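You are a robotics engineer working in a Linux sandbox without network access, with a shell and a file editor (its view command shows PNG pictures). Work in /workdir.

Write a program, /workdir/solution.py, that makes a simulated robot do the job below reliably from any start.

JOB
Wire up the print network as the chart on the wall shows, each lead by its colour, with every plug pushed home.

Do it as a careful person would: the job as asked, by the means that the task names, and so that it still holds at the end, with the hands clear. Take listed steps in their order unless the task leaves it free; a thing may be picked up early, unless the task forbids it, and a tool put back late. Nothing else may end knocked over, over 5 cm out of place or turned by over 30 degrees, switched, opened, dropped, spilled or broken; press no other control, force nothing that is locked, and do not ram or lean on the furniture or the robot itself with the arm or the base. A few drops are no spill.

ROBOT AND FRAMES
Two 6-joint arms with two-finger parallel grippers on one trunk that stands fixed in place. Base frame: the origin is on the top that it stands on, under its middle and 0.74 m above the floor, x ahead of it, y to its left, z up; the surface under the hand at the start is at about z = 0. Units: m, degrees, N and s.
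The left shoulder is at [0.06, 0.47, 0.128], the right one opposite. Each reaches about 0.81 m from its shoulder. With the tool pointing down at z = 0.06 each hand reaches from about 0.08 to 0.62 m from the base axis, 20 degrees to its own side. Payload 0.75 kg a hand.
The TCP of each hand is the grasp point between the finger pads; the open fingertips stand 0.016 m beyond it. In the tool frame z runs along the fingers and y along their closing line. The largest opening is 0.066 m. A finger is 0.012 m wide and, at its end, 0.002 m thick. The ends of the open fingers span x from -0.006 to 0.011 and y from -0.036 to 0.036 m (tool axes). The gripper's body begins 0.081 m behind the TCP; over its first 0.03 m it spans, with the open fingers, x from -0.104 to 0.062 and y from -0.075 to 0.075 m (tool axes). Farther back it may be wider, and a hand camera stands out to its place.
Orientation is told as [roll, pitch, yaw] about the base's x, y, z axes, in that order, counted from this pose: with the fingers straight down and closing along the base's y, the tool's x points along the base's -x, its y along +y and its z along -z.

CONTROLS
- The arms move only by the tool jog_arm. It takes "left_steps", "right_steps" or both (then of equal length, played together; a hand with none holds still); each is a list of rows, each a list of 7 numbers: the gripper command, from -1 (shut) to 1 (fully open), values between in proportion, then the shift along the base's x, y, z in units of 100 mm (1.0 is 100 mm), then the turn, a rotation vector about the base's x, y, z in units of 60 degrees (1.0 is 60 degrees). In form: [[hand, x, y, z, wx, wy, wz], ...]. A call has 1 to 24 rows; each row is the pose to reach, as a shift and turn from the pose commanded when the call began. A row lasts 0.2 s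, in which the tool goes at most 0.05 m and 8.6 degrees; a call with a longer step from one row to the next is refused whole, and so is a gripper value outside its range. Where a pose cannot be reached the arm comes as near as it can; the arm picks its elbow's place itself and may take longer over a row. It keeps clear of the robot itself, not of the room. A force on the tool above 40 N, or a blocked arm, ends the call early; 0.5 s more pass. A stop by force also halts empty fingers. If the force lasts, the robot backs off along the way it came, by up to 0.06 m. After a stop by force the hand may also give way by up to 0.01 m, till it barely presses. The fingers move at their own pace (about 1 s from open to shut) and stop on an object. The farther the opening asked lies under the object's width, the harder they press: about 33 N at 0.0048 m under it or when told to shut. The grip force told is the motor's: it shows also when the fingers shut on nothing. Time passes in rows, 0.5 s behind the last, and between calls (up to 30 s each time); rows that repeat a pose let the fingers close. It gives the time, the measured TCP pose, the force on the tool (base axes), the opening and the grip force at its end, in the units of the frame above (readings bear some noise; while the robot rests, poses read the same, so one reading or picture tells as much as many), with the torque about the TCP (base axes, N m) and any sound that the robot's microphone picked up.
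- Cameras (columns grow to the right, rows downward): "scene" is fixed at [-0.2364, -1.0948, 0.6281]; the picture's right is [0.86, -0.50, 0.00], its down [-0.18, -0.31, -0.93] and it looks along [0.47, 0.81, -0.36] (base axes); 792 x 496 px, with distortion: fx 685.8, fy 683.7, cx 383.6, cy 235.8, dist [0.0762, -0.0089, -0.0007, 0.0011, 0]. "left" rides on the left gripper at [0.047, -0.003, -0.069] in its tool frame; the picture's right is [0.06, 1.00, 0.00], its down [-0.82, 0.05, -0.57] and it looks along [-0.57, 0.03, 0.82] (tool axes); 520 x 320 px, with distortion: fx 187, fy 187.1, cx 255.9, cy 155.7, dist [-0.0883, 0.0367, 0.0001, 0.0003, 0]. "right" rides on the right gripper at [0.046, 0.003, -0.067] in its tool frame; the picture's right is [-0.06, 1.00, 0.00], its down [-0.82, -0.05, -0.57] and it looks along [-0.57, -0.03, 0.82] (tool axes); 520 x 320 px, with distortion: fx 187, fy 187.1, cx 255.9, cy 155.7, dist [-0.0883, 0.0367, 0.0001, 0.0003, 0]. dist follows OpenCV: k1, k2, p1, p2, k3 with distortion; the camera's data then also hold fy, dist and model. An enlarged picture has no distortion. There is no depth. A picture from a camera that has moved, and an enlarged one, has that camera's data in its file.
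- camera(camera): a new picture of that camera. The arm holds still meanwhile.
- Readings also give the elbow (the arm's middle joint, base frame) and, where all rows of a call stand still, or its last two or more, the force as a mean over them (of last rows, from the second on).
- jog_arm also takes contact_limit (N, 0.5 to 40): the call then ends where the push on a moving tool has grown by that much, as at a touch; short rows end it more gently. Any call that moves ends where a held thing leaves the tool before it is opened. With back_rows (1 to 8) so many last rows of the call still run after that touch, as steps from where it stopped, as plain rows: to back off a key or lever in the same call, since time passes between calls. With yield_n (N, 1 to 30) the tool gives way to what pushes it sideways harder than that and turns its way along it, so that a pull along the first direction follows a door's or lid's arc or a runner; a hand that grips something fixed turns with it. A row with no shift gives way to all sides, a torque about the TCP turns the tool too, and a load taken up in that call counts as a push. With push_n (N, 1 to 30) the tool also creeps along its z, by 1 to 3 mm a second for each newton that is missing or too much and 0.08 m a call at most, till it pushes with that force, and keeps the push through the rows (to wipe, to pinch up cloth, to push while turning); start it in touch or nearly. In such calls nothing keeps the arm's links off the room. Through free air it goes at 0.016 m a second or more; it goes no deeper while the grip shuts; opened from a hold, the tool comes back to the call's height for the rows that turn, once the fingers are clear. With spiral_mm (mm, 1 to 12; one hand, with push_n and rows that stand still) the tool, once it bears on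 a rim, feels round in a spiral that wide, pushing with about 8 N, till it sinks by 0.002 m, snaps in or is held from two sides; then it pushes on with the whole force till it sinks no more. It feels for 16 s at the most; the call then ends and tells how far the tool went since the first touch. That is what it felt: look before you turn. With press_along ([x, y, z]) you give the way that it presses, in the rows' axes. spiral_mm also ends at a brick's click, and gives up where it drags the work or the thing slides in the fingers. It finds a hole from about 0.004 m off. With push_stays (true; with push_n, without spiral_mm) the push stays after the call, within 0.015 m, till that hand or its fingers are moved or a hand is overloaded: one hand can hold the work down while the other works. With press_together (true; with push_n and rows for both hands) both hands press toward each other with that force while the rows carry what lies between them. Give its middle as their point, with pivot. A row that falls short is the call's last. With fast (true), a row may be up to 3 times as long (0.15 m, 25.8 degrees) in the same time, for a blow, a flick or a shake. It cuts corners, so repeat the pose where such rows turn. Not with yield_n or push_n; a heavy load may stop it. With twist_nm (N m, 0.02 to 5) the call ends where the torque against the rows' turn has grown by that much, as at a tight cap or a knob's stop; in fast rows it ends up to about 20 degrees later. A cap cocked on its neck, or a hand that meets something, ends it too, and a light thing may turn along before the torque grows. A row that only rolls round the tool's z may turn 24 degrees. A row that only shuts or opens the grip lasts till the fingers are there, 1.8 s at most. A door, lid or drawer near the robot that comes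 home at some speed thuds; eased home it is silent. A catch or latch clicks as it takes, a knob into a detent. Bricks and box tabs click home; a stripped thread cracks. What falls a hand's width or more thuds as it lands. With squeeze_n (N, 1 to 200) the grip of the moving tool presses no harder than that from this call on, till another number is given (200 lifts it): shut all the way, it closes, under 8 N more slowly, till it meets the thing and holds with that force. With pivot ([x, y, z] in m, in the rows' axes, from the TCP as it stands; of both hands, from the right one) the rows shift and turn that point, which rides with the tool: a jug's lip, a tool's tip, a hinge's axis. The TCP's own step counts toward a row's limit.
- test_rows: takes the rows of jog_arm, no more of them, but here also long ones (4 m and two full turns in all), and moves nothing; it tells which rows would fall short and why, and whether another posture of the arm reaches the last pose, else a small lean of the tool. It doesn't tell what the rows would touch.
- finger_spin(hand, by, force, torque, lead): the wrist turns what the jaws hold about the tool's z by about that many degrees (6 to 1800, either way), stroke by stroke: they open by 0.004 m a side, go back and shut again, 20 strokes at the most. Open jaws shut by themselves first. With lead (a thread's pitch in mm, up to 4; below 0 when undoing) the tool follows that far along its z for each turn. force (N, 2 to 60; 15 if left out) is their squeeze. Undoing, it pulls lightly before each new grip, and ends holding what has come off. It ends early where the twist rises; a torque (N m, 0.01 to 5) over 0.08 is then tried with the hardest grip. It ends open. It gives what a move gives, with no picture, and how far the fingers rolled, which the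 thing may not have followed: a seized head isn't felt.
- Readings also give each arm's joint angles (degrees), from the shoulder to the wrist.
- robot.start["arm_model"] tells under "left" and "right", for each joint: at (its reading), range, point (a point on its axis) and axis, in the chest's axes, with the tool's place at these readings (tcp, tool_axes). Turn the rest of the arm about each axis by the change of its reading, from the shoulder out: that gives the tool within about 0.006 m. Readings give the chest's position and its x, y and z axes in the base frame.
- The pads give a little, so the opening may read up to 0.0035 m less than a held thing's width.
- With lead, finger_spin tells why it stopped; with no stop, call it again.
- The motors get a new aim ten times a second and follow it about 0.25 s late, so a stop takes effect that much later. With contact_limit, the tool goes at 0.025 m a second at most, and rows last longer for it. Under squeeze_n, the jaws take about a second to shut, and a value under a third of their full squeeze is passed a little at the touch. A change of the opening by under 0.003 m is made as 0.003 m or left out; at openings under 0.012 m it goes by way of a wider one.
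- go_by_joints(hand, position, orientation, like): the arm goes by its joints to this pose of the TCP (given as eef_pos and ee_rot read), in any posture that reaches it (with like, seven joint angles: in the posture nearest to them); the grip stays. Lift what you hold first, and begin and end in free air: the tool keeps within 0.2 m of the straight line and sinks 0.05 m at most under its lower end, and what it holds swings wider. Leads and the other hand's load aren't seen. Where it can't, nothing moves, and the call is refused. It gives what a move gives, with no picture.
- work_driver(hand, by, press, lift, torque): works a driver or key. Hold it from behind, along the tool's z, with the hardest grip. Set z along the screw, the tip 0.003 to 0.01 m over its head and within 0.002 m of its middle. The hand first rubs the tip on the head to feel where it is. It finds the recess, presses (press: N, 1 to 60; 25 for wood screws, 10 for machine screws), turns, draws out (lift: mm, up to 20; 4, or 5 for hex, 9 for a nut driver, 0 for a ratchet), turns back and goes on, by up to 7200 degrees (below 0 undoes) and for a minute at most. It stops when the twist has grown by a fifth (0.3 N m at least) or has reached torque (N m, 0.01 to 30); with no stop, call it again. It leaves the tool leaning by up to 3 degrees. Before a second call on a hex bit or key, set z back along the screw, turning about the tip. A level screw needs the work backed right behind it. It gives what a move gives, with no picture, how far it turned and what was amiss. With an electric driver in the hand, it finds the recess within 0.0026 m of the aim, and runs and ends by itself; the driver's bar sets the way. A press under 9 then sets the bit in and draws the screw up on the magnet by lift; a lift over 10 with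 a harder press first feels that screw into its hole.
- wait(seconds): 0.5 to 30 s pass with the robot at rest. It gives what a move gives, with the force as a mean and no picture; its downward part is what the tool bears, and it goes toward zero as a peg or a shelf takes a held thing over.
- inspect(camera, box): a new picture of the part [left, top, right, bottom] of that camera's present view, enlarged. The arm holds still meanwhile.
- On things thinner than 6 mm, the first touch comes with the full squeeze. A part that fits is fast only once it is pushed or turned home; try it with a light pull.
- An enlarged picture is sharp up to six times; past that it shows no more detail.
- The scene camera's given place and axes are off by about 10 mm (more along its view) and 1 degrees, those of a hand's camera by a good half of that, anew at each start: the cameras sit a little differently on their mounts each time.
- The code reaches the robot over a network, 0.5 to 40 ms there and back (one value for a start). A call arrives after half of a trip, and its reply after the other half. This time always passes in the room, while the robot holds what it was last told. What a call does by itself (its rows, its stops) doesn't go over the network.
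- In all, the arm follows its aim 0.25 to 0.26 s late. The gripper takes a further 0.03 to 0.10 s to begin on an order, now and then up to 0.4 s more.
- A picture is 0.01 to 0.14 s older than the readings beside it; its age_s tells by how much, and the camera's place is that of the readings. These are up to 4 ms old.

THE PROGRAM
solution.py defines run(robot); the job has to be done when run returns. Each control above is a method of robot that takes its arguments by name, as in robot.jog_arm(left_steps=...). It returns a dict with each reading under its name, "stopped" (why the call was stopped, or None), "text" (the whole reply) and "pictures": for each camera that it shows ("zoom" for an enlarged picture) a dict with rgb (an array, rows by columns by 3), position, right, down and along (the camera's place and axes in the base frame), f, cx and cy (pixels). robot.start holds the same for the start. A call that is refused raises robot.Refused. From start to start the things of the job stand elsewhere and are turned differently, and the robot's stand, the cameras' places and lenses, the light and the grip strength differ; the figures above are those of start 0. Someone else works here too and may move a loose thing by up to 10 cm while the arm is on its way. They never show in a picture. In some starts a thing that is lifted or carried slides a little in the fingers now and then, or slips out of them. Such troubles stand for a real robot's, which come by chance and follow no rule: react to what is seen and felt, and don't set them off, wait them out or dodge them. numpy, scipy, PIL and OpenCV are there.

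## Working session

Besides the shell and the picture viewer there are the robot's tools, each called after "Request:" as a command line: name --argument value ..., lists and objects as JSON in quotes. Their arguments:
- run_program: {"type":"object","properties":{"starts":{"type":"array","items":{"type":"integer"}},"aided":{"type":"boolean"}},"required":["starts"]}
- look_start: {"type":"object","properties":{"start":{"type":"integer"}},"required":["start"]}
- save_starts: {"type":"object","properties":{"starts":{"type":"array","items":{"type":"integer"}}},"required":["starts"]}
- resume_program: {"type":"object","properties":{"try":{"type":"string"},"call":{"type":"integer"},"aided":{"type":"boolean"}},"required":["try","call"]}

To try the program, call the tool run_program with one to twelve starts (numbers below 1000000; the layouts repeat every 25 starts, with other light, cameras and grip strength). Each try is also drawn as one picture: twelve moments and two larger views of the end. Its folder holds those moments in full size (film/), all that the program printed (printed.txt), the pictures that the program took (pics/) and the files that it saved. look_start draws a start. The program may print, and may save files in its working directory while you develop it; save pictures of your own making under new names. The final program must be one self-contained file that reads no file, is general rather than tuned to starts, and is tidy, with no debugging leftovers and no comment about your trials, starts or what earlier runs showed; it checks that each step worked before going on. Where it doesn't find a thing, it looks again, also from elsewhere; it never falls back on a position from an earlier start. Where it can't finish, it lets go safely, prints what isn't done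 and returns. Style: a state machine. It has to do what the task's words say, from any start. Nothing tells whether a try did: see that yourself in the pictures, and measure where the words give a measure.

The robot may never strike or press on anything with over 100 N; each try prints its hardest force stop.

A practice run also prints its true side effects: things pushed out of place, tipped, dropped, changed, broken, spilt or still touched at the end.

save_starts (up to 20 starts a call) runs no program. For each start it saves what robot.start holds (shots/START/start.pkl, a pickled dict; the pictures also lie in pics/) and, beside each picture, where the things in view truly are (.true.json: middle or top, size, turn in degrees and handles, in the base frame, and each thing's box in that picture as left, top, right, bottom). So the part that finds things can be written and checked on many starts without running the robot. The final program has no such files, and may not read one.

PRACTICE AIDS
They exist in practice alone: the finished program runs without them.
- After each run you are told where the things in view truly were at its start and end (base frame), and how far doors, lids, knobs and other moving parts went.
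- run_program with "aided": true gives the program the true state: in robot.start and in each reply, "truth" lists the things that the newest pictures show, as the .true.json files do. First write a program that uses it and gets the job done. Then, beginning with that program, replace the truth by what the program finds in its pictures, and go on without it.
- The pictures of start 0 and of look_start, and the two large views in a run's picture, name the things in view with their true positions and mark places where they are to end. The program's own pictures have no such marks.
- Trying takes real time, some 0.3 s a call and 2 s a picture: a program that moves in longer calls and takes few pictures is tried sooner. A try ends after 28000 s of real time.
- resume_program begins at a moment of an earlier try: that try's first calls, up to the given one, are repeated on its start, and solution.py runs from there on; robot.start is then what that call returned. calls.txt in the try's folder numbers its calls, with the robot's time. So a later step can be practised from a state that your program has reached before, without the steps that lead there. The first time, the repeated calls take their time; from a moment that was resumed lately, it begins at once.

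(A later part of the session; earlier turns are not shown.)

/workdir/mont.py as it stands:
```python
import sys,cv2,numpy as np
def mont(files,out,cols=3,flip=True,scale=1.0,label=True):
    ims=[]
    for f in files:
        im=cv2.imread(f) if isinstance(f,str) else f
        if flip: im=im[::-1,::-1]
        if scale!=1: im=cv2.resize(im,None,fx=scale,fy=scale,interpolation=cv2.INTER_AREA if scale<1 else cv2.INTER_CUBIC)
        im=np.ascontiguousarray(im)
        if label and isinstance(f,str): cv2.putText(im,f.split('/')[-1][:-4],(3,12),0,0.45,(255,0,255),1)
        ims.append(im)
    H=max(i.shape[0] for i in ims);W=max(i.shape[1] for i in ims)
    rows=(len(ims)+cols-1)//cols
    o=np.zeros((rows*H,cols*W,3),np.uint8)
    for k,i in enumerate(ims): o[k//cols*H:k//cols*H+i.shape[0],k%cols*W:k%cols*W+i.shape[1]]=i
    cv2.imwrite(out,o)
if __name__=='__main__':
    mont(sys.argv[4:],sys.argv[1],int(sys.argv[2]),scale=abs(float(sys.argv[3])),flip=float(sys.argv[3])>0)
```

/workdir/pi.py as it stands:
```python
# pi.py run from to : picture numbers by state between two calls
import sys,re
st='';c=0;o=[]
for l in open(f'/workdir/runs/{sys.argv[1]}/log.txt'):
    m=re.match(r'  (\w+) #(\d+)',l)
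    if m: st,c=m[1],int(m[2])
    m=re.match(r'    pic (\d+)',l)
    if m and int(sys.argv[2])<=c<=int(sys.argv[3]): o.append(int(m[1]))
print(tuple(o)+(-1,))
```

```bash
cd /workdir && python3 sm.py 032; for s in 0 11 12 14; do echo == $s; cat runs/032_start$s/printed.txt | tail -20; done; cat shim.py
```

```text
### 032_start0 ['END 725.1 435 seated 14 checked 14']
#207 blue GATEWAY LAN 1 left 25 (-141,107,7;-43) 0.98 h(4.4,-10.1,2.1|0.95) at(-1.8,-0.6,1.7) E:sank(3.9,-0.4,0.1) push8->(11.4,-0.6,0.7)
#303 grey PRINT SERVER USB right 20 (-39,-153,6;23) 0.63 h(1.8,-15.1,-0.5|0.96) at(-1.1,1.4,2.8) E:none(-1.,3.7,1.6) WITHDRAW#322 h(1.2,-14.8,1.8|0.96) at(-2.2,0.4,1.9) E:none(-0.8,4.8,0.6) WITHDRAW#337 h(0.8,-15.1,7.4|0.99) at(-1.4,0.9,4.9) E:none(-1.,5.2,-0.8) WITHDRAW#351 h(1.1,-15.4,7.|1.00) at(-2.9,0.1,-0.5) E:none(3.5,0.7,-0.5) push3->(7.8,-0.3,-0.7)
  check 14 PRINT SERVER USB:3°/-0.1/0.36
### 032_start11 ['END 594.2 383 seated 14 checked 14']
  check 14 
### 032_start12 ['END 757.5 496 seated 14 checked 14']
#323 grey LABEL PRINTER USB right 20 (-37,-206,6;52) 0.60 << stopped in row 3 (right hand): the force on the tool passed its limit at 40 N (the readin>> !!grasp: stopped in row 3 (right hand): the force on the tool passed its limit at 40 N (the readings are from afte
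#332 grey LABEL PRINTER USB right 20 (-37,-206,6;52) 0.51 << stopped in row 3 (right hand): the force on the tool passed its limit at 40 N (the readin>> !!grasp: stopped in row 3 (right hand): the force on the tool passed its limit at 40 N (the readings are from afte
#341 grey LABEL PRINTER USB right 20 (-37,-206,6;52) 0.58 << stopped in row 3 (right hand): the force on the tool passed its limit at 40 N (the readin>> !!grasp: stopped in row 3 (right hand): the force on the tool passed its limit at 40 N (the readings are from afte
#350 grey LABEL PRINTER USB right 20 (-37,-206,6;52) 0.61 << stopped in row 3 (right hand): the force on the tool passed its limit at 40 N (the readin>> !!grasp: stopped in row 3 (right hand): the force on the tool passed its limit at 40 N (the readings are from afte
#358 grey LABEL PRINTER USB right 20 (-37,-206,6;52) 0.58 << stopped in row 3 (right hand): the force on the tool passed its limit at 40 N (the readin>> !!grasp: stopped in row 3 (right hand): the force on the tool passed its limit at 40 N (the readings are from afte
#389 grey LABEL PRINTER USB right 35 (-37,-206,6;52) 0.52 !!approach: the plug is not where it was
  SEARCH #396
#398 grey LABEL PRINTER USB right 30 INDIRECT (-23,-170,6;43) 0.59 << heard: pop>> << stopped in row 3 (right hand): the force on the tool passed its limit at 47 N (the readin>> !!grasp: stopped in row 3 (right hand): the force on the tool passed its limit at 47 N (the readings are from afte
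#421 grey PRINT SERVER USB right 30 (-20,-165,7;40) 0.93 RU36 << stopped in row 4 (right hand): the force on the tool passed its limit at 40 N (the readin>> !!grasp: stopped in row 4 (right hand): the force on the tool passed its limit at 40 N (the readings are from after
  check 30 PRINT SERVER USB:-17°/12.5/0.18 PRINT SERVER USB:-20°/6.3/0.18 COMPUTER USB:0°/2.1/0.72 PRINT SERVER DC IN:4°/4.5/1.00
### 032_start14 ['END 582.3 387 seated 14 checked 14']
  check 14 
== 0
== 11
== 12
grasp (LABEL PRINTER USB): stopped in row 3 (right hand): the force on the tool passed its limit at 40 N (the readings are from after the stop); the commanded pose is now the measured one
grasp (LABEL PRINTER USB): stopped in row 3 (right hand): the force on the tool passed its limit at 40 N (the readings are from after the stop); the commanded pose is now the measured one
grasp (LABEL PRINTER USB): stopped in row 3 (right hand): the force on the tool passed its limit at 40 N (the readings are from after the stop); the commanded pose is now the measured one
grasp (LABEL PRINTER USB): stopped in row 3 (right hand): the force on the tool passed its limit at 40 N (the readings are from after the stop); the commanded pose is now the measured one
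grasp (LABEL PRINTER USB): stopped in row 3 (right hand): the force on the tool passed its limit at 40 N (the readings are from after the stop); the commanded pose is now the measured one
approach (LABEL PRINTER USB): the plug is not where it was
grasp (LABEL PRINTER USB): stopped in row 3 (right hand): the force on the tool passed its limit at 47 N (the readings are from after the stop); the commanded pose is now the measured one
grasp (PRINT SERVER USB): stopped in row 4 (right hand): the force on the tool passed its limit at 40 N (the readings are from after the stop); the commanded pose is now the measured one
== 14
# ---- development shim: logging and checkpoints
import pickle,traceback,os,sys,json,copy
np.set_printoptions(precision=1,suppress=True,linewidth=200)
_CFG=json.load(open('/workdir/cfg.json'))
_U=np.r_[[1e3]*3,[1/DEG]*3]; _LOG=[]; _S=dict(calls=0,state='',job=None); _F=None
def _p(*a): print(*a,file=_F,flush=True)
def _e(T): return np.r_[T[:3,3]*1e3,Rotation.from_matrix(T[:3,:3]).as_euler('xyz',degrees=True)]
class _Robot:
    def __init__(s,r): s.r=r; s.start=r.start; s.Refused=r.Refused
    def __getattr__(s,n):
        f=getattr(s.r,n)
        def g(**k):
            _S['calls']+=1; r=f(**k); _S['t']=r.get('t',_S.get('t')); return r
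        return g
def _wrap(cls,name,after):
    f=getattr(cls,name)
    def g(s,*a,**k):
        r=f(s,*a,**k); after(s,r,*a,**k); return r
    setattr(cls,name,g)
def _look(a,V,*x,**k):
    P=V.picture; t=_S['job'].task
    _LOG.append(dict(rgb=np.uint8(P.rgb),f=P.f,cx=P.centre[0],cy=P.centre[1],right=[1,0,0],down=[0,1,0],along=[0,0,1],position=[0,0,0],tag=_S['state'],hand=a.hand,cam=a.camera,tool=a.tool,gap=a.gap,tic=a.calibration.tool_in_camera,row=a.calibration.row(),fits=[],seated=[SOCKETS.index(s) for s in _S['job'].seated],
        task=t and dict(colour=t.colour,kind=t.kind,held=t.held,plug=t.plug.pose,socket=t.socket and SOCKETS.index(t.socket)),truth=a.reply.get('truth')))
    _p('    pic',len(_LOG)-1,'marks',V.landmarks,_S.pop('loc',''))
_wrap(Arm,'look',_look)
def _loc(s,r,P,prior,S,h):
    d=between(prior,r[0]); _S['loc']='%d %s chi %.0f'%(len(r[2]),d*_U,d@np.linalg.solve(S,d))
_wrap(Fronts,'locate',_loc)
def _ref(V,r,colour,kind,*a,**k):
    if _LOG: _LOG[-1]['fits'].append((colour,kind,r))
_wrap(View,'refine',_ref)
_MOVES=[]
_play0=Arm.play
def _play1(a,aims,*x,**k):
    q0,a0=a.joints,a.aim
    try: r=_play0(a,aims,*x,**k)
    except Setback: _play(a,'x',aims); raise
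    _MOVES.append(dict(hand=a.hand,state=_S['state'],q0=q0,a0=a0,aims=np.array(aims),q=a.joints,stopped=r,k=k,fr=a.friction,F=a.reading('force'),call=_S['calls'])); return r
Arm.play=_play1
def _play(a,r,aims,touching=False,**k):
    t=_S['job'].task; h=a.hand
    ex=[l.replace('the commanded pose is now the measured one','').replace('tool went since the first touch','went') for l in a.reply['text'].split('\n') if l and not l.startswith(('left_','right_','chest','t:','left joints','right joints','stops so far'))]
    if _S['state']=='grasp' and not r: _p('    #%d err'%_S['calls'],between(_S['job'].grasp_pose(),a.tool)[:3]*1e3,'F',a.reading('force'),'gap %.1f'%(a.gap*1e3),' '.join(ex)[:200]); return
    if _S['state'] in ('align','enter','push','withdraw') or r or ex or _S['state'] in _CFG.get('trace',()):
        pos='tip %s'%_e(a.tool@t.held@frame(origin=(BODY/2+t.shape.nose_length,0,0))).__sub__(np.r_[t.socket.pose[:3,3]*1e3,0,0,0]) if t and t.held is not None and t.socket else 'tool %s'%(a.tool[:3,3]*1e3)
        _p('    #%d'%_S['calls'],pos,'F',a.reading('force'),'gap %.1f'%(a.gap*1e3),' '.join(ex)[:230])
_wrap(Arm,'play',_play)
_wrap(Job,'find_held',lambda j,r,*a,**k:_p('    held',_e(frame(tilted(j.task.tilt))@r[0]),'%.2f was %.2f'%r[1:],_e(frame(tilted(j.task.tilt))@j.task.held)[[0,2,4]],'gap %.1f'%(j.task.arm.gap*1e3),j.task.arm.reading('grasp_force')))
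_wrap(Job,'find_in_socket',lambda j,r,v,s:_p('    INSOCKET',s.name,'yaw %.0f out %.1f score %.2f'%(heading(r.pose)/DEG,-apply(r.pose,[BODY/2,0,0])[0]*1e3,r.score)))
_wrap(View,'covered',lambda v,r,*a:_p('    covered %.2f'%r))
_wrap(Job,'after_setback',lambda j,r,s,t:_p('  !! SETBACK',s.__name__,j.task and j.task.socket.name,type(t).__name__,str(t)[:150],'->',r and r.__name__))
_ff=fit_fingers
def fit_fingers(*a): r=_ff(*a); _p('    fingers %.2f'%r[1]); return r
_tc=terminal_colours
def terminal_colours(*a): r=_tc(*a); _p('    chart',' '.join(r)); return r
def _name(s): return getattr(s,'__name__',None)
def _dump(job,state):
    for a in (job.left,job.right): a.robot,a._r=None,a.reply; a.reply={k:v for k,v in a.reply.items() if k!='pictures'}
    tr,job.troubles=job.troubles,None
    try: b=_pk(job)
    finally:
        job.troubles=tr
        for a in (job.left,job.right): a.robot=_S['robot']; a.reply=a.__dict__.pop('_r')
    open('ck/%d.pkl'%_S['calls'],'wb').write(pickle.dumps((b,state)))
def _pk(job):
    import io
    class Pk(pickle.Pickler):
        def persistent_id(s,o):
            if isinstance(o,Socket): return ('S',SOCKETS.index(o))
            if isinstance(o,type) and o.__name__ in globals() and globals()[o.__name__] is o and o.__module__==Job.__module__: return ('C',o.__name__)
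        def reducer_override(s,o):
            if type(o).__module__==Job.__module__ and not isinstance(o,type) and hasattr(o,'__dict__') and not callable(o):
                return object.__new__,(type(o),),{k:v for k,v in o.__dict__.items() if k!='_r'}
            return NotImplemented
    f=io.BytesIO(); Pk(f).dump(job); return f.getvalue()
def _unpk(b):
    import io
    class Un(pickle.Unpickler):
        def persistent_load(s,i): return SOCKETS[i[1]] if i[0]=='S' else globals()[i[1]]
    return Un(io.BytesIO(b)).load()
class _Done(BaseException): pass
def _step(job,state):
    n=_name(state); _S['state']=n; t=job.task
    if n=='choose' and len(job.seated)>=_CFG.get('limit',99) or n==_CFG.get('until') or _S['calls']>_CFG.get('calls',1200): raise _Done
    if n=='approach': _p('==',t.colour,t.socket and t.socket.name,t.arm.hand,t.tilt,'' if t.direct else 'INDIRECT',_e(t.plug.pose),'%.2f'%t.plug.score)
    if n=='choose': _p('  loose',' '.join('%s(%s)'%(c[:3],';'.join('%.0f,%.0f,%.0f,%.1f'%(*_e(p.pose)[[0,1,5]],p.score) for p in v)) for c,v in job.loose.items() if v))
    _p('  %s #%d t=%s'%(n,_S['calls'],_S.get('t')),*(['RUNUP %.0f'%(t.run_up*1e3)] if n=='grasp' and t.run_up else []))
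    _dump(job,n); return state()
if hasattr(Job,'step'): Job.step=lambda j,s:_step(j,s)
def run(robot):
    global _F
    _F=open('log.txt','w'); os.makedirs('ck',exist_ok=True); R=_S['robot']=_Robot(robot)
    try:
        if not robot.start['t']: job=_S['job']=Job(R); state=job.choose
        else:
            d,c=_CFG['resume']; b,n=pickle.load(open(f'/workdir/runs/{d}/ck/{c}.pkl','rb')); job=_S['job']=_unpk(b); _S['calls']=c
            for k,v in Job(_Robot(type('R',(),dict(start=pickle.load(open('/workdir/shots/0/start.pkl','rb')),Refused=None))())).__dict__.items(): job.__dict__.setdefault(k,v)
            for a in (job.left,job.right): a.robot=R
            job.troubles=Setback,robot.Refused
            state=getattr(job,_CFG.get('state',n))
        if 'exec' in _CFG: exec(open('/workdir/'+_CFG['exec']).read(),dict(globals(),job=job))
        else: job.run(state)
    except _Done: pass
    except Exception: traceback.print_exc(file=_F)
    _p('END',_S.get('t'),_S['calls'],'seated',len(job.seated),'checked',len(job.checked)); pickle.dump((_LOG,{}),open('pics.pkl','wb')); pickle.dump(_MOVES,open('moves.pkl','wb'))
```

View /workdir/runs/032_start12/film.png

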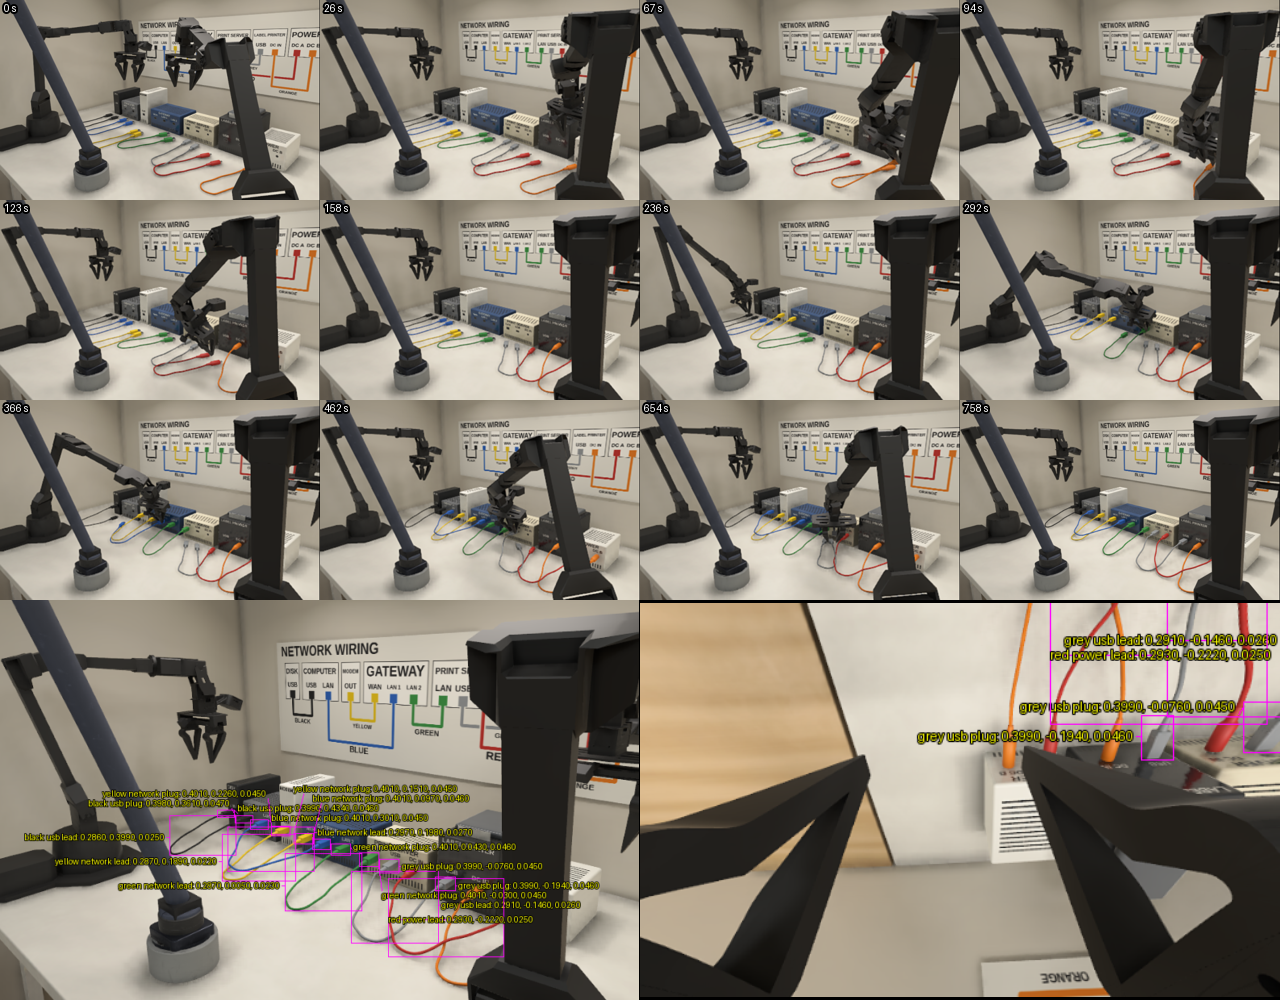

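```bash
cd /workdir && sed -n '/#30[0-9] t=/,$p' runs/032_start12/log.txt | cut -c1-200 | head -230; cat pv.sh; cat lv.py
```

```text
  lift #302 t=452.3
    pic 65 marks 547 547 [ 1.3 -0.9 -0.1 -0.4 -0.1 -0. ] chi 5
    covered 0.00
  examine #304 t=454.2
    pic 66 marks 0 0 [0. 0. 0. 0. 0. 0.] chi 0
    held [  3.7  -0.1 -14.3   0.4   0.1  -0.5] 0.88 was 0.89 [  3.4 -14.   -1.4] gap 14.8 32.7
  align #306 t=456.7
    #307 tip [-40.5   4.3  21.3  -0.1   0.2   0.5] F [1.9 3.3 2.5] gap 14.8 
    #308 tip [-14.9  -0.2   6.8  -0.3   0.2  -0.2] F [-5.1 -7.3  0.4] gap 14.8 
    pic 67 marks 550 550 [ 0.3  0.2  0.   0.  -0.1 -0.1] chi 0
    held [  3.8  -0.1 -14.1  -0.   -0.7  -0.4] 0.93 was 0.92 [  3.7 -14.3   0.1] gap 14.8 33.1
    #310 tip [-6.8 -1.   5.2  0.1 -0.   0.1] F [-4.3 -7.3  1.7] gap 14.8 
    #311 tip [-5.6  0.9  1.7  0.  -0.2  0.1] F [-5.1 -7.8  1.1] gap 14.8 
    #312 tip [-2.2  0.6  2.3  0.2  0.  -0.3] F [-5.6 -7.6  0.1] gap 14.8 
    #313 tip [-1.9  1.1  2.1  0.1  0.1  0.1] F [-2.3 -3.5  1.3] gap 14.8 
    #314 tip [-1.3  0.7  2.4  0.   0.   0.2] F [-3.2 -3.1  0.5] gap 14.8 
  enter #314 t=464.2
    #315 tip [ 3.8  1.  -0.4 -0.7  1.1  1.8] F [-17.  -11.3   4.7] gap 14.8 the right went: [0.0051, -0.0015, 0.0001]
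    #316 tip [ 3.9  0.4 -0.5 -0.7  1.   1.4] F [1.5 5.1 1.7] gap 14.8 stopped in row 2 (right hand): the force on the tool changed by as much as was asked; the commanded pose now lies on the row's lin
  push #316 t=482.4
    #317 tip [ 3.7  0.7 -0.3 -0.1  0.3  0.3] F [-10.9   2.5   0.4] gap 14.8 
    #318 tip [ 7.4  0.5 -0.6  0.1 -0.1  0.5] F [-14.5   1.   -4.2] gap 14.8 heard: snap
    #319 tip [ 7.7 -0.2 -0.2 -0.  -0.1  0.5] F [-0.4 -1.2 -0.8] gap 14.8 
  release #319 t=485.6
    pic 68 marks 877 877 [-0.7  0.1 -0.2 -0.  -0.   0.1] chi 1
  loose red(-30,-257,13,1.0) gre(-37,-206,52,0.6)
  choose #323 t=490.0
== grey LABEL PRINTER USB right 20  [ -37.  -206.1    5.9    0.1    1.1   51.8] 0.60
  approach #323 t=490.0
    pic 69 marks 0 0 [ 0.  0.  0. -0. -0. -0.] chi 0
  grasp #326 t=494.5
    #327 err [ 0.6 -3.7 32.7] F [-16.4 -16.3  20.5] gap 25.9 
    #328 tool [ -37.4 -207.4   51.3] F [0.5 0.5 0. ] gap 25.9 stopped in row 3 (right hand): the force on the tool passed its limit at 40 N (the readings are from after the stop); 
  !! SETBACK grasp LABEL PRINTER USB Setback stopped in row 3 (right hand): the force on the tool passed its limit at 40 N (the readings are from after the stop); the commanded pose is now the me -> r
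  release #328 t=497.0
    pic 70 marks 935 935 [-0.4  0.1 -0.3 -0.1 -0.1  0.1] chi 1
  loose red(-30,-257,13,1.0) gre(-37,-206,52,0.5)
  choose #332 t=502.4
== grey LABEL PRINTER USB right 20  [ -36.7 -206.     5.7   -0.1    1.5   51.7] 0.51
  approach #332 t=502.4
    pic 71 marks 0 0 [ 0.  0.  0. -0. -0. -0.] chi 0
  grasp #335 t=506.9
    #336 err [ 0.6 -4.2 32.8] F [-12.8 -13.5  20.5] gap 25.9 
    #337 tool [ -36.8 -207.3   51.4] F [2.2 1.8 0.2] gap 25.9 stopped in row 3 (right hand): the force on the tool passed its limit at 40 N (the readings are from after the stop); 
  !! SETBACK grasp LABEL PRINTER USB Setback stopped in row 3 (right hand): the force on the tool passed its limit at 40 N (the readings are from after the stop); the commanded pose is now the me -> r
  release #337 t=509.4
    pic 72 marks 939 939 [-0.4 -0.2 -0.3  0.  -0.1  0. ] chi 1
  loose red(-30,-257,13,1.0) gre(-37,-206,52,0.6)
  choose #341 t=514.9
== grey LABEL PRINTER USB right 20  [ -36.6 -206.     5.8   -0.2    1.    52. ] 0.58
  approach #341 t=514.9
    pic 73 marks 0 0 [ 0.  0.  0. -0. -0. -0.] chi 0
  grasp #344 t=519.4
    #345 err [ 0.7 -4.4 33. ] F [-15.8 -15.3  21.4] gap 25.9 
    #346 tool [ -35.3 -205.2   52.1] F [-0.4 -0.6 -1.4] gap 25.9 stopped in row 3 (right hand): the force on the tool passed its limit at 40 N (the readings are from after the stop); 
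  !! SETBACK grasp LABEL PRINTER USB Setback stopped in row 3 (right hand): the force on the tool passed its limit at 40 N (the readings are from after the stop); the commanded pose is now the me -> r
  release #346 t=521.8
    pic 74 marks 976 976 [-0.3 -0.2 -0.5 -0.1 -0.1  0. ] chi 1
  loose red(-30,-257,13,1.0) gre(-37,-206,52,0.6)
  choose #350 t=527.0
== grey LABEL PRINTER USB right 20  [ -36.8 -206.1    5.9    0.1    1.1   51.9] 0.61
  approach #350 t=527.0
    pic 75 marks 0 0 [ 0.  0.  0. -0. -0. -0.] chi 0
  grasp #353 t=531.4
    #354 tool [ -44.5 -214.9   51.6] F [2.5 2.9 0. ] gap 25.9 stopped in row 3 (right hand): the force on the tool passed its limit at 40 N (the readings are from after the stop); 
  !! SETBACK grasp LABEL PRINTER USB Setback stopped in row 3 (right hand): the force on the tool passed its limit at 40 N (the readings are from after the stop); the commanded pose is now the me -> r
  release #354 t=532.9
    pic 76 marks 955 955 [-0.4 -0.1 -0.5 -0.  -0.1  0. ] chi 1
  loose red(-30,-257,13,1.0) gre(-37,-206,52,0.6)
  choose #358 t=538.4
== grey LABEL PRINTER USB right 20  [ -36.8 -206.1    5.8   -0.2    1.3   51.7] 0.58
  approach #358 t=538.4
    pic 77 marks 0 0 [ 0.  0.  0. -0. -0. -0.] chi 0
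  grasp #361 t=542.9
    #362 err [ 1.1 -3.9 32.8] F [-14.8 -14.9  21. ] gap 25.9 
    #363 tool [ -37.3 -207.6   51.2] F [-1.  -2.5 -1.7] gap 25.9 stopped in row 3 (right hand): the force on the tool passed its limit at 40 N (the readings are from after the stop); 
  !! SETBACK grasp LABEL PRINTER USB Setback stopped in row 3 (right hand): the force on the tool passed its limit at 40 N (the readings are from after the stop); the commanded pose is now the me -> r
  release #363 t=545.3
    pic 78 marks 925 925 [-0.4  0.2 -0.   0.  -0.  -0. ] chi 0
  loose red(-30,-257,13,1.0) gre(-37,-206,52,0.5)
  choose #367 t=550.8
== red PRINT SERVER DC IN right 35  [ -30.4 -256.7    7.3   -0.    -0.5   12.9] 0.99
  approach #367 t=550.8
    pic 79 marks 0 0 [ 0.  0.  0. -0. -0. -0.] chi 0
  grasp #370 t=554.2 RUNUP 12
    #371 err [-21.2  -5.6  14.9] F [-0.1  0.8  3.2] gap 25.9 
    #372 err [-12.2  -3.4  -0.7] F [-3.8 -5.5  1.9] gap 25.9 
    #373 err [ 0.8  0.8 -0.3] F [-3.7 -5.5  1. ] gap 25.9 
    #374 err [ 1.2  1.3 -0.4] F [-3.8 -6.2  1.2] gap 13.0 
  lift #374 t=559.0
    pic 80 marks 0 0 [ 0.  0.  0. -0.  0. -0.] chi 0
    covered 0.00
  examine #376 t=561.4
    pic 81 marks 130 130 [ 0.2 -0.   0.4 -0.  -0.1  0. ] chi 1
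    held [  2.3  -0.1 -11.8  -0.1  -0.   -0.4] 0.92 was 0.91 [  2.5 -10.9  -0.8] gap 13.0 33.0
  align #378 t=563.4
    #379 tip [-39.9   2.7  17.1   0.2   0.2   0.4] F [0.1 1.3 2.7] gap 13.0 
    #380 tip [-15.3   0.9   5.3   0.2   0.2   0.1] F [-3.  -6.4  1.1] gap 13.0 
    pic 82 marks 409 409 [ 0.3 -0.5 -0.1  0.1  0.   0.1] chi 1
    held [  1.4   0.1 -11.2  -0.1   0.9  -0.7] 0.95 was 0.95 [  2.3 -11.8  -0. ] gap 13.0 33.5
    #382 tip [-7.9  0.4  3.2 -0.4 -0.3 -0.1] F [-3.7 -5.7  0.2] gap 13.0 
    #383 tip [-4.1  0.3  2.8  0.3 -0.  -0.1] F [-4.3 -6.1  0. ] gap 13.0 
    #384 tip [-2.9  1.   1.7 -0.1  0.2 -0. ] F [-3.4 -5.9  0. ] gap 13.0 
    #385 tip [-1.3 -0.3  2.  -0.1  0.2 -0.1] F [-3.2 -2.6  1.1] gap 13.0 
  enter #385 t=570.2
    #386 tip [ 8.5  0.5  0.4 -0.2  1.2  1.5] F [ 0.6 -0.7 -1. ] gap 13.0 the right went: [0.008, -0.0006, 0.0] heard: snap stopped in row 2 (right hand): it sank and bears again, or is held from two s
  push #386 t=588.2
    #387 tip [ 8.5  0.5  0.4 -0.2  1.2  1.5] F [-1.8 -2.2 -2.1] gap 13.0 
  release #387 t=588.9
  loose gre(-37,-206,52,0.5)
  choose #389 t=591.6
== grey LABEL PRINTER USB right 35  [ -36.7 -206.1    5.8   -0.2    0.7   52.4] 0.52
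  approach #389 t=591.6
    pic 83 marks 0 0 [ 0.  0.  0.  0. -0. -0.] chi 0
  !! SETBACK approach LABEL PRINTER USB Setback the plug is not where it was -> release
  release #392 t=595.8
    pic 84 marks 909 909 [-0.4 -0.3 -0.6 -0.1 -0.1  0. ] chi 1
  loose 
  choose #396 t=601.5
  search #396 t=601.5
    pic 85 marks 713 713 [-0.1  0.5  0.7  0.   0.1  0. ] chi 2
  loose gre(-23,-170,43,0.6)
  choose #398 t=603.2
== grey LABEL PRINTER USB right 30 INDIRECT [ -23.3 -169.8    6.     0.    -0.4   43.2] 0.59
  approach #398 t=603.2
    pic 86 marks 0 10 [ 0.2  0.9  0.5  0.1 -0.1  0.1] chi 2
  grasp #401 t=607.3
    #402 err [-11.9  -4.1  12.2] F [-7.6 -7.5  3. ] gap 26.3 heard: pop
    #403 tool [ -29.1 -165.9   28.8] F [-7.6 -9.1  8.2] gap 27.4 stopped in row 3 (right hand): the force on the tool passed its limit at 47 N (the readings are from after the stop); 
  !! SETBACK grasp LABEL PRINTER USB Setback stopped in row 3 (right hand): the force on the tool passed its limit at 47 N (the readings are from after the stop); the commanded pose is now the me -> r
  release #403 t=610.2
    pic 87 marks 758 758 [-0.3  0.3 -0.2 -0.  -0.1 -0. ] chi 1
  loose gre(-20,-165,40,0.9)
  choose #407 t=615.2
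  check #407 t=615.2
    pic 88 marks 771 771 [ 0.1  0.1 -0.3 -0.   0.1  0. ] chi 1
    INSOCKET DISK USB yaw -0 out 1.3 score 0.65
    INSOCKET COMPUTER USB yaw 0 out 2.0 score 0.71
    INSOCKET COMPUTER LAN yaw -0 out 1.4 score 0.89
  loose gre(-20,-165,40,0.9)
  choose #410 t=620.1
  check #410 t=620.1
    pic 89 marks 732 732 [-0.4 -0.1  0.2  0.  -0.1  0.1] chi 1
    INSOCKET MODEM OUT yaw 0 out 1.2 score 0.97
    INSOCKET GATEWAY WAN yaw -0 out 0.7 score 0.99
    INSOCKET GATEWAY LAN 1 yaw 1 out 1.0 score 0.79
  loose gre(-20,-165,40,0.9)
  choose #412 t=622.6
  check #412 t=622.6
    pic 90 marks 1501 1501 [-0.2 -0.1 -0.1  0.1 -0.1 -0. ] chi 0
    INSOCKET GATEWAY LAN 2 yaw -1 out 0.4 score 1.00
    INSOCKET PRINT SERVER LAN yaw 1 out 1.4 score 0.98
    INSOCKET PRINT SERVER USB yaw -17 out 12.5 score 0.18
    pic 91 marks 1388 1388 [-0.1 -0.   0.4 -0.1  0.  -0. ] chi 1
    INSOCKET GATEWAY LAN 2 yaw -1 out 0.6 score 1.00
    INSOCKET PRINT SERVER LAN yaw 0 out 1.3 score 0.98
    INSOCKET PRINT SERVER USB yaw -20 out 6.3 score 0.18
  loose gre(-20,-165,40,0.9)
  choose #416 t=626.2
  check #416 t=626.2
    pic 92 marks 964 964 [ 0.7  0.2  2.   0.1  0.2 -0.1] chi 9
    INSOCKET PRINT SERVER DC IN yaw 1 out 1.2 score 1.00
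    INSOCKET LABEL PRINTER DC IN yaw -0 out 1.0 score 0.88
  loose gre(-20,-165,40,0.9)
  choose #419 t=632.7
  check #419 t=632.7
    pic 93 marks 515 515 [ 0.1 -0.4  0.2  0.2  0.1  0. ] chi 1
    INSOCKET POWER DC A yaw 0 out 0.8 score 0.99
    INSOCKET POWER DC B yaw 0 out -0.1 score 0.99
  loose gre(-20,-165,40,0.9)
  choose #421 t=634.8
== grey PRINT SERVER USB right 30  [ -20.5 -165.3    7.2   -0.6    6.7   40.2] 0.93
  approach #421 t=634.8
    pic 94 marks 308 308 [ 0.7 -1.1  0.2 -0.1 -0.1 -0.1] chi 3
  grasp #424 t=638.9 RUNUP 36
    #425 err [-32.5 -28.2  19.2] F [ 6.6  9.5 -0.7] gap 25.6 
    #426 err [-32.5 -21.6  -0.1] F [-8.7 -4.1  7.8] gap 25.6 
    #427 tool [ -47.6 -173.1   17. ] F [ 4.7  5.3 -1.3] gap 25.9 stopped in row 4 (right hand): the force on the tool passed its limit at 40 N (the readings are from after the stop); 
  !! SETBACK grasp PRINT SERVER USB Setback stopped in row 4 (right hand): the force on the tool passed its limit at 40 N (the readings are from after the stop); the commanded pose is now the me -> re
  release #427 t=643.0
    pic 95 marks 898 898 [-0.4  0.2 -0.1  0.1 -0.1 -0. ] chi 1
  loose gre(-26,-139,12,0.6;-19,-163,41,0.4)
  choose #431 t=648.2
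== grey LABEL PRINTER USB right 25  [ -19.3 -162.9    6.    -0.3    0.5   41.4] 0.42
  approach #431 t=648.2
    pic 96 marks 470 470 [ 0.6 -0.8  0.5 -0.1 -0.2 -0.1] chi 3
  grasp #434 t=652.2 RUNUP 24
    #435 err [-23.7 -21.6  16.7] F [1.4 1.2 3.5] gap 25.9 
    #436 err [-20.2 -13.2   0.9] F [-6.8 -5.6  3. ] gap 25.6 
    #437 err [-5.6  1.6 -2.2] F [-9.3 -6.6  2.7] gap 25.6 
    #438 err [-1.8  1.2 -1.4] F [-11.   -8.5   2.2] gap 25.2 
    #439 err [ 1.7 -1.  -1.4] F [-7.3 -4.3  3.4] gap 15.1 
  lift #439 t=658.0
    pic 97 marks 485 485 [ 0.5 -0.5  0.3 -0.2 -0.1  0. ] chi 2
    covered 0.00
  examine #441 t=660.4
    pic 98 marks 0 43 [ 0.1  0.1  0.1  0.  -0.   0. ] chi 0
    held [  7.2   0.1 -11.    0.2   6.1   1.5] 0.80 was 0.80 [  7.6 -10.9   4.6] gap 15.1 32.8
  align #443 t=663.2
    #444 tip [-40.    3.3  18.4   0.1   0.    0.5] F [0.9 1.2 4.1] gap 15.1 
    #445 tip [-15.1   0.4   5.   -0.1   0.2  -0.1] F [-3.9 -4.9  1.3] gap 15.1 
    pic 99 marks 231 231 [-0.   0.2  0.2  0.1 -0.  -0. ] chi 1
    held [  7.4   0.  -11.3   0.6   5.2   1.5] 0.66 was 0.68 [  7.2 -11.    6.1] gap 15.1 33.2
    #447 tip [-8.6  0.5  5.1 -0.1  0.  -0. ] F [-5.5 -5.2  1. ] gap 15.1 
    #448 tip [-4.7  0.4  2.3  0.1  0.1 -0.2] F [-3.8 -4.5  2.1] gap 15.1 
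    #449 tip [-1.8  1.5  1.9  0.  -0.6  0.4] F [-3.  -3.   1.5] gap 14.8 
    #450 tip [-1.8 -0.6  0.8 -0.2  0.3 -0.1] F [-4.4 -4.4  0.5] gap 14.8 
  enter #450 t=669.8
    #451 tip [ 5.7  1.1 -0.2 -1.8  1.1  0.9] F [ 1.2  0.1 -0.4] gap 14.8 the right went: [0.0056, -0.0002, 0.0] stopped in row 2 (right hand): it sank and bears again, or is held from two sides; 
  push #451 t=687.3
    #452 tip [ 7.3  1.8 -0.4 -0.4  0.1  0.1] F [-9.6  1.7  5.3] gap 14.8 heard: snap
    #453 tip [ 7.4  1.5 -0.3 -0.5  0.1  0.1] F [ 0.7 -1.9  0.4] gap 14.8 
  release #453 t=689.2
    pic 100 marks 1003 1003 [-0.1 -0.2 -0.4  0.  -0.1  0.1] chi 1
  loose gre(-69,-168,17,0.5)
  choose #457 t=693.9
== grey PRINT SERVER USB right 30  [ -68.8 -167.9    5.9   -1.3    0.2   17. ] 0.53
  approach #457 t=693.9
    pic 101 marks 275 275 [ 0.4 -0.4 -0.3 -0.1 -0.  -0.1] chi 1
  grasp #460 t=697.4
    #461 err [-9.  -3.2 14.5] F [-4.1 -6.   2.1] gap 25.9 
    #462 err [-0.5  0.2  0.4] F [-3.5 -7.   1.9] gap 25.9 
    #463 err [0.2 1.5 0.5] F [-2.9 -5.7  1.9] gap 14.8 
  lift #463 t=700.9
    pic 102 marks 390 390 [ 0.   0.2  0.1 -0.2 -0.   0.1] chi 1
    covered 0.00
  examine #465 t=703.0
    pic 103 marks 0 0 [0. 0. 0. 0. 0. 0.] chi 0
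    held [  7.4  -0.1 -14.1   0.2  -4.1  -0.2] 1.00 was 0.98 [  7.3 -13.3  -4.8] gap 14.8 33.3
  align #467 t=705.3
#!/bin/bash
# pv.sh run cols scale from to [from to ...]
r=$1; c=$2; k=$3; shift 3; e=""
while [ $# -gt 1 ]; do e="$e$(python3 pi.py $r $1 $2)+"; shift 2; done
python3 lv.py $r $c $k "i in $e()" $1
# lv.py run cols scale expr : pictures with fits drawn
from dev import *
from mont import mont
L,_=pickle.load(open(f'runs/{sys.argv[1]}/pics.pkl','rb')); ims=[]; k=float(sys.argv[3])
for i,p in enumerate(L):
    if eval(sys.argv[4]):
        V=type('V',(),dict(picture=Picture(p),to_camera=inverse(p['cam']))); im=canvas(V,k)
        if len(sys.argv)<6:
            for c,kind,pose in p['fits']: draw(im,V,kind,pose,k)
        im=np.ascontiguousarray(im[::-1,::-1]); cv2.putText(im,f"{i} {p['tag']}",(3,14),0,0.5,(255,0,255),1); ims.append(im)
mont(ims,'v/a.png',int(sys.argv[2]),flip=False)
```

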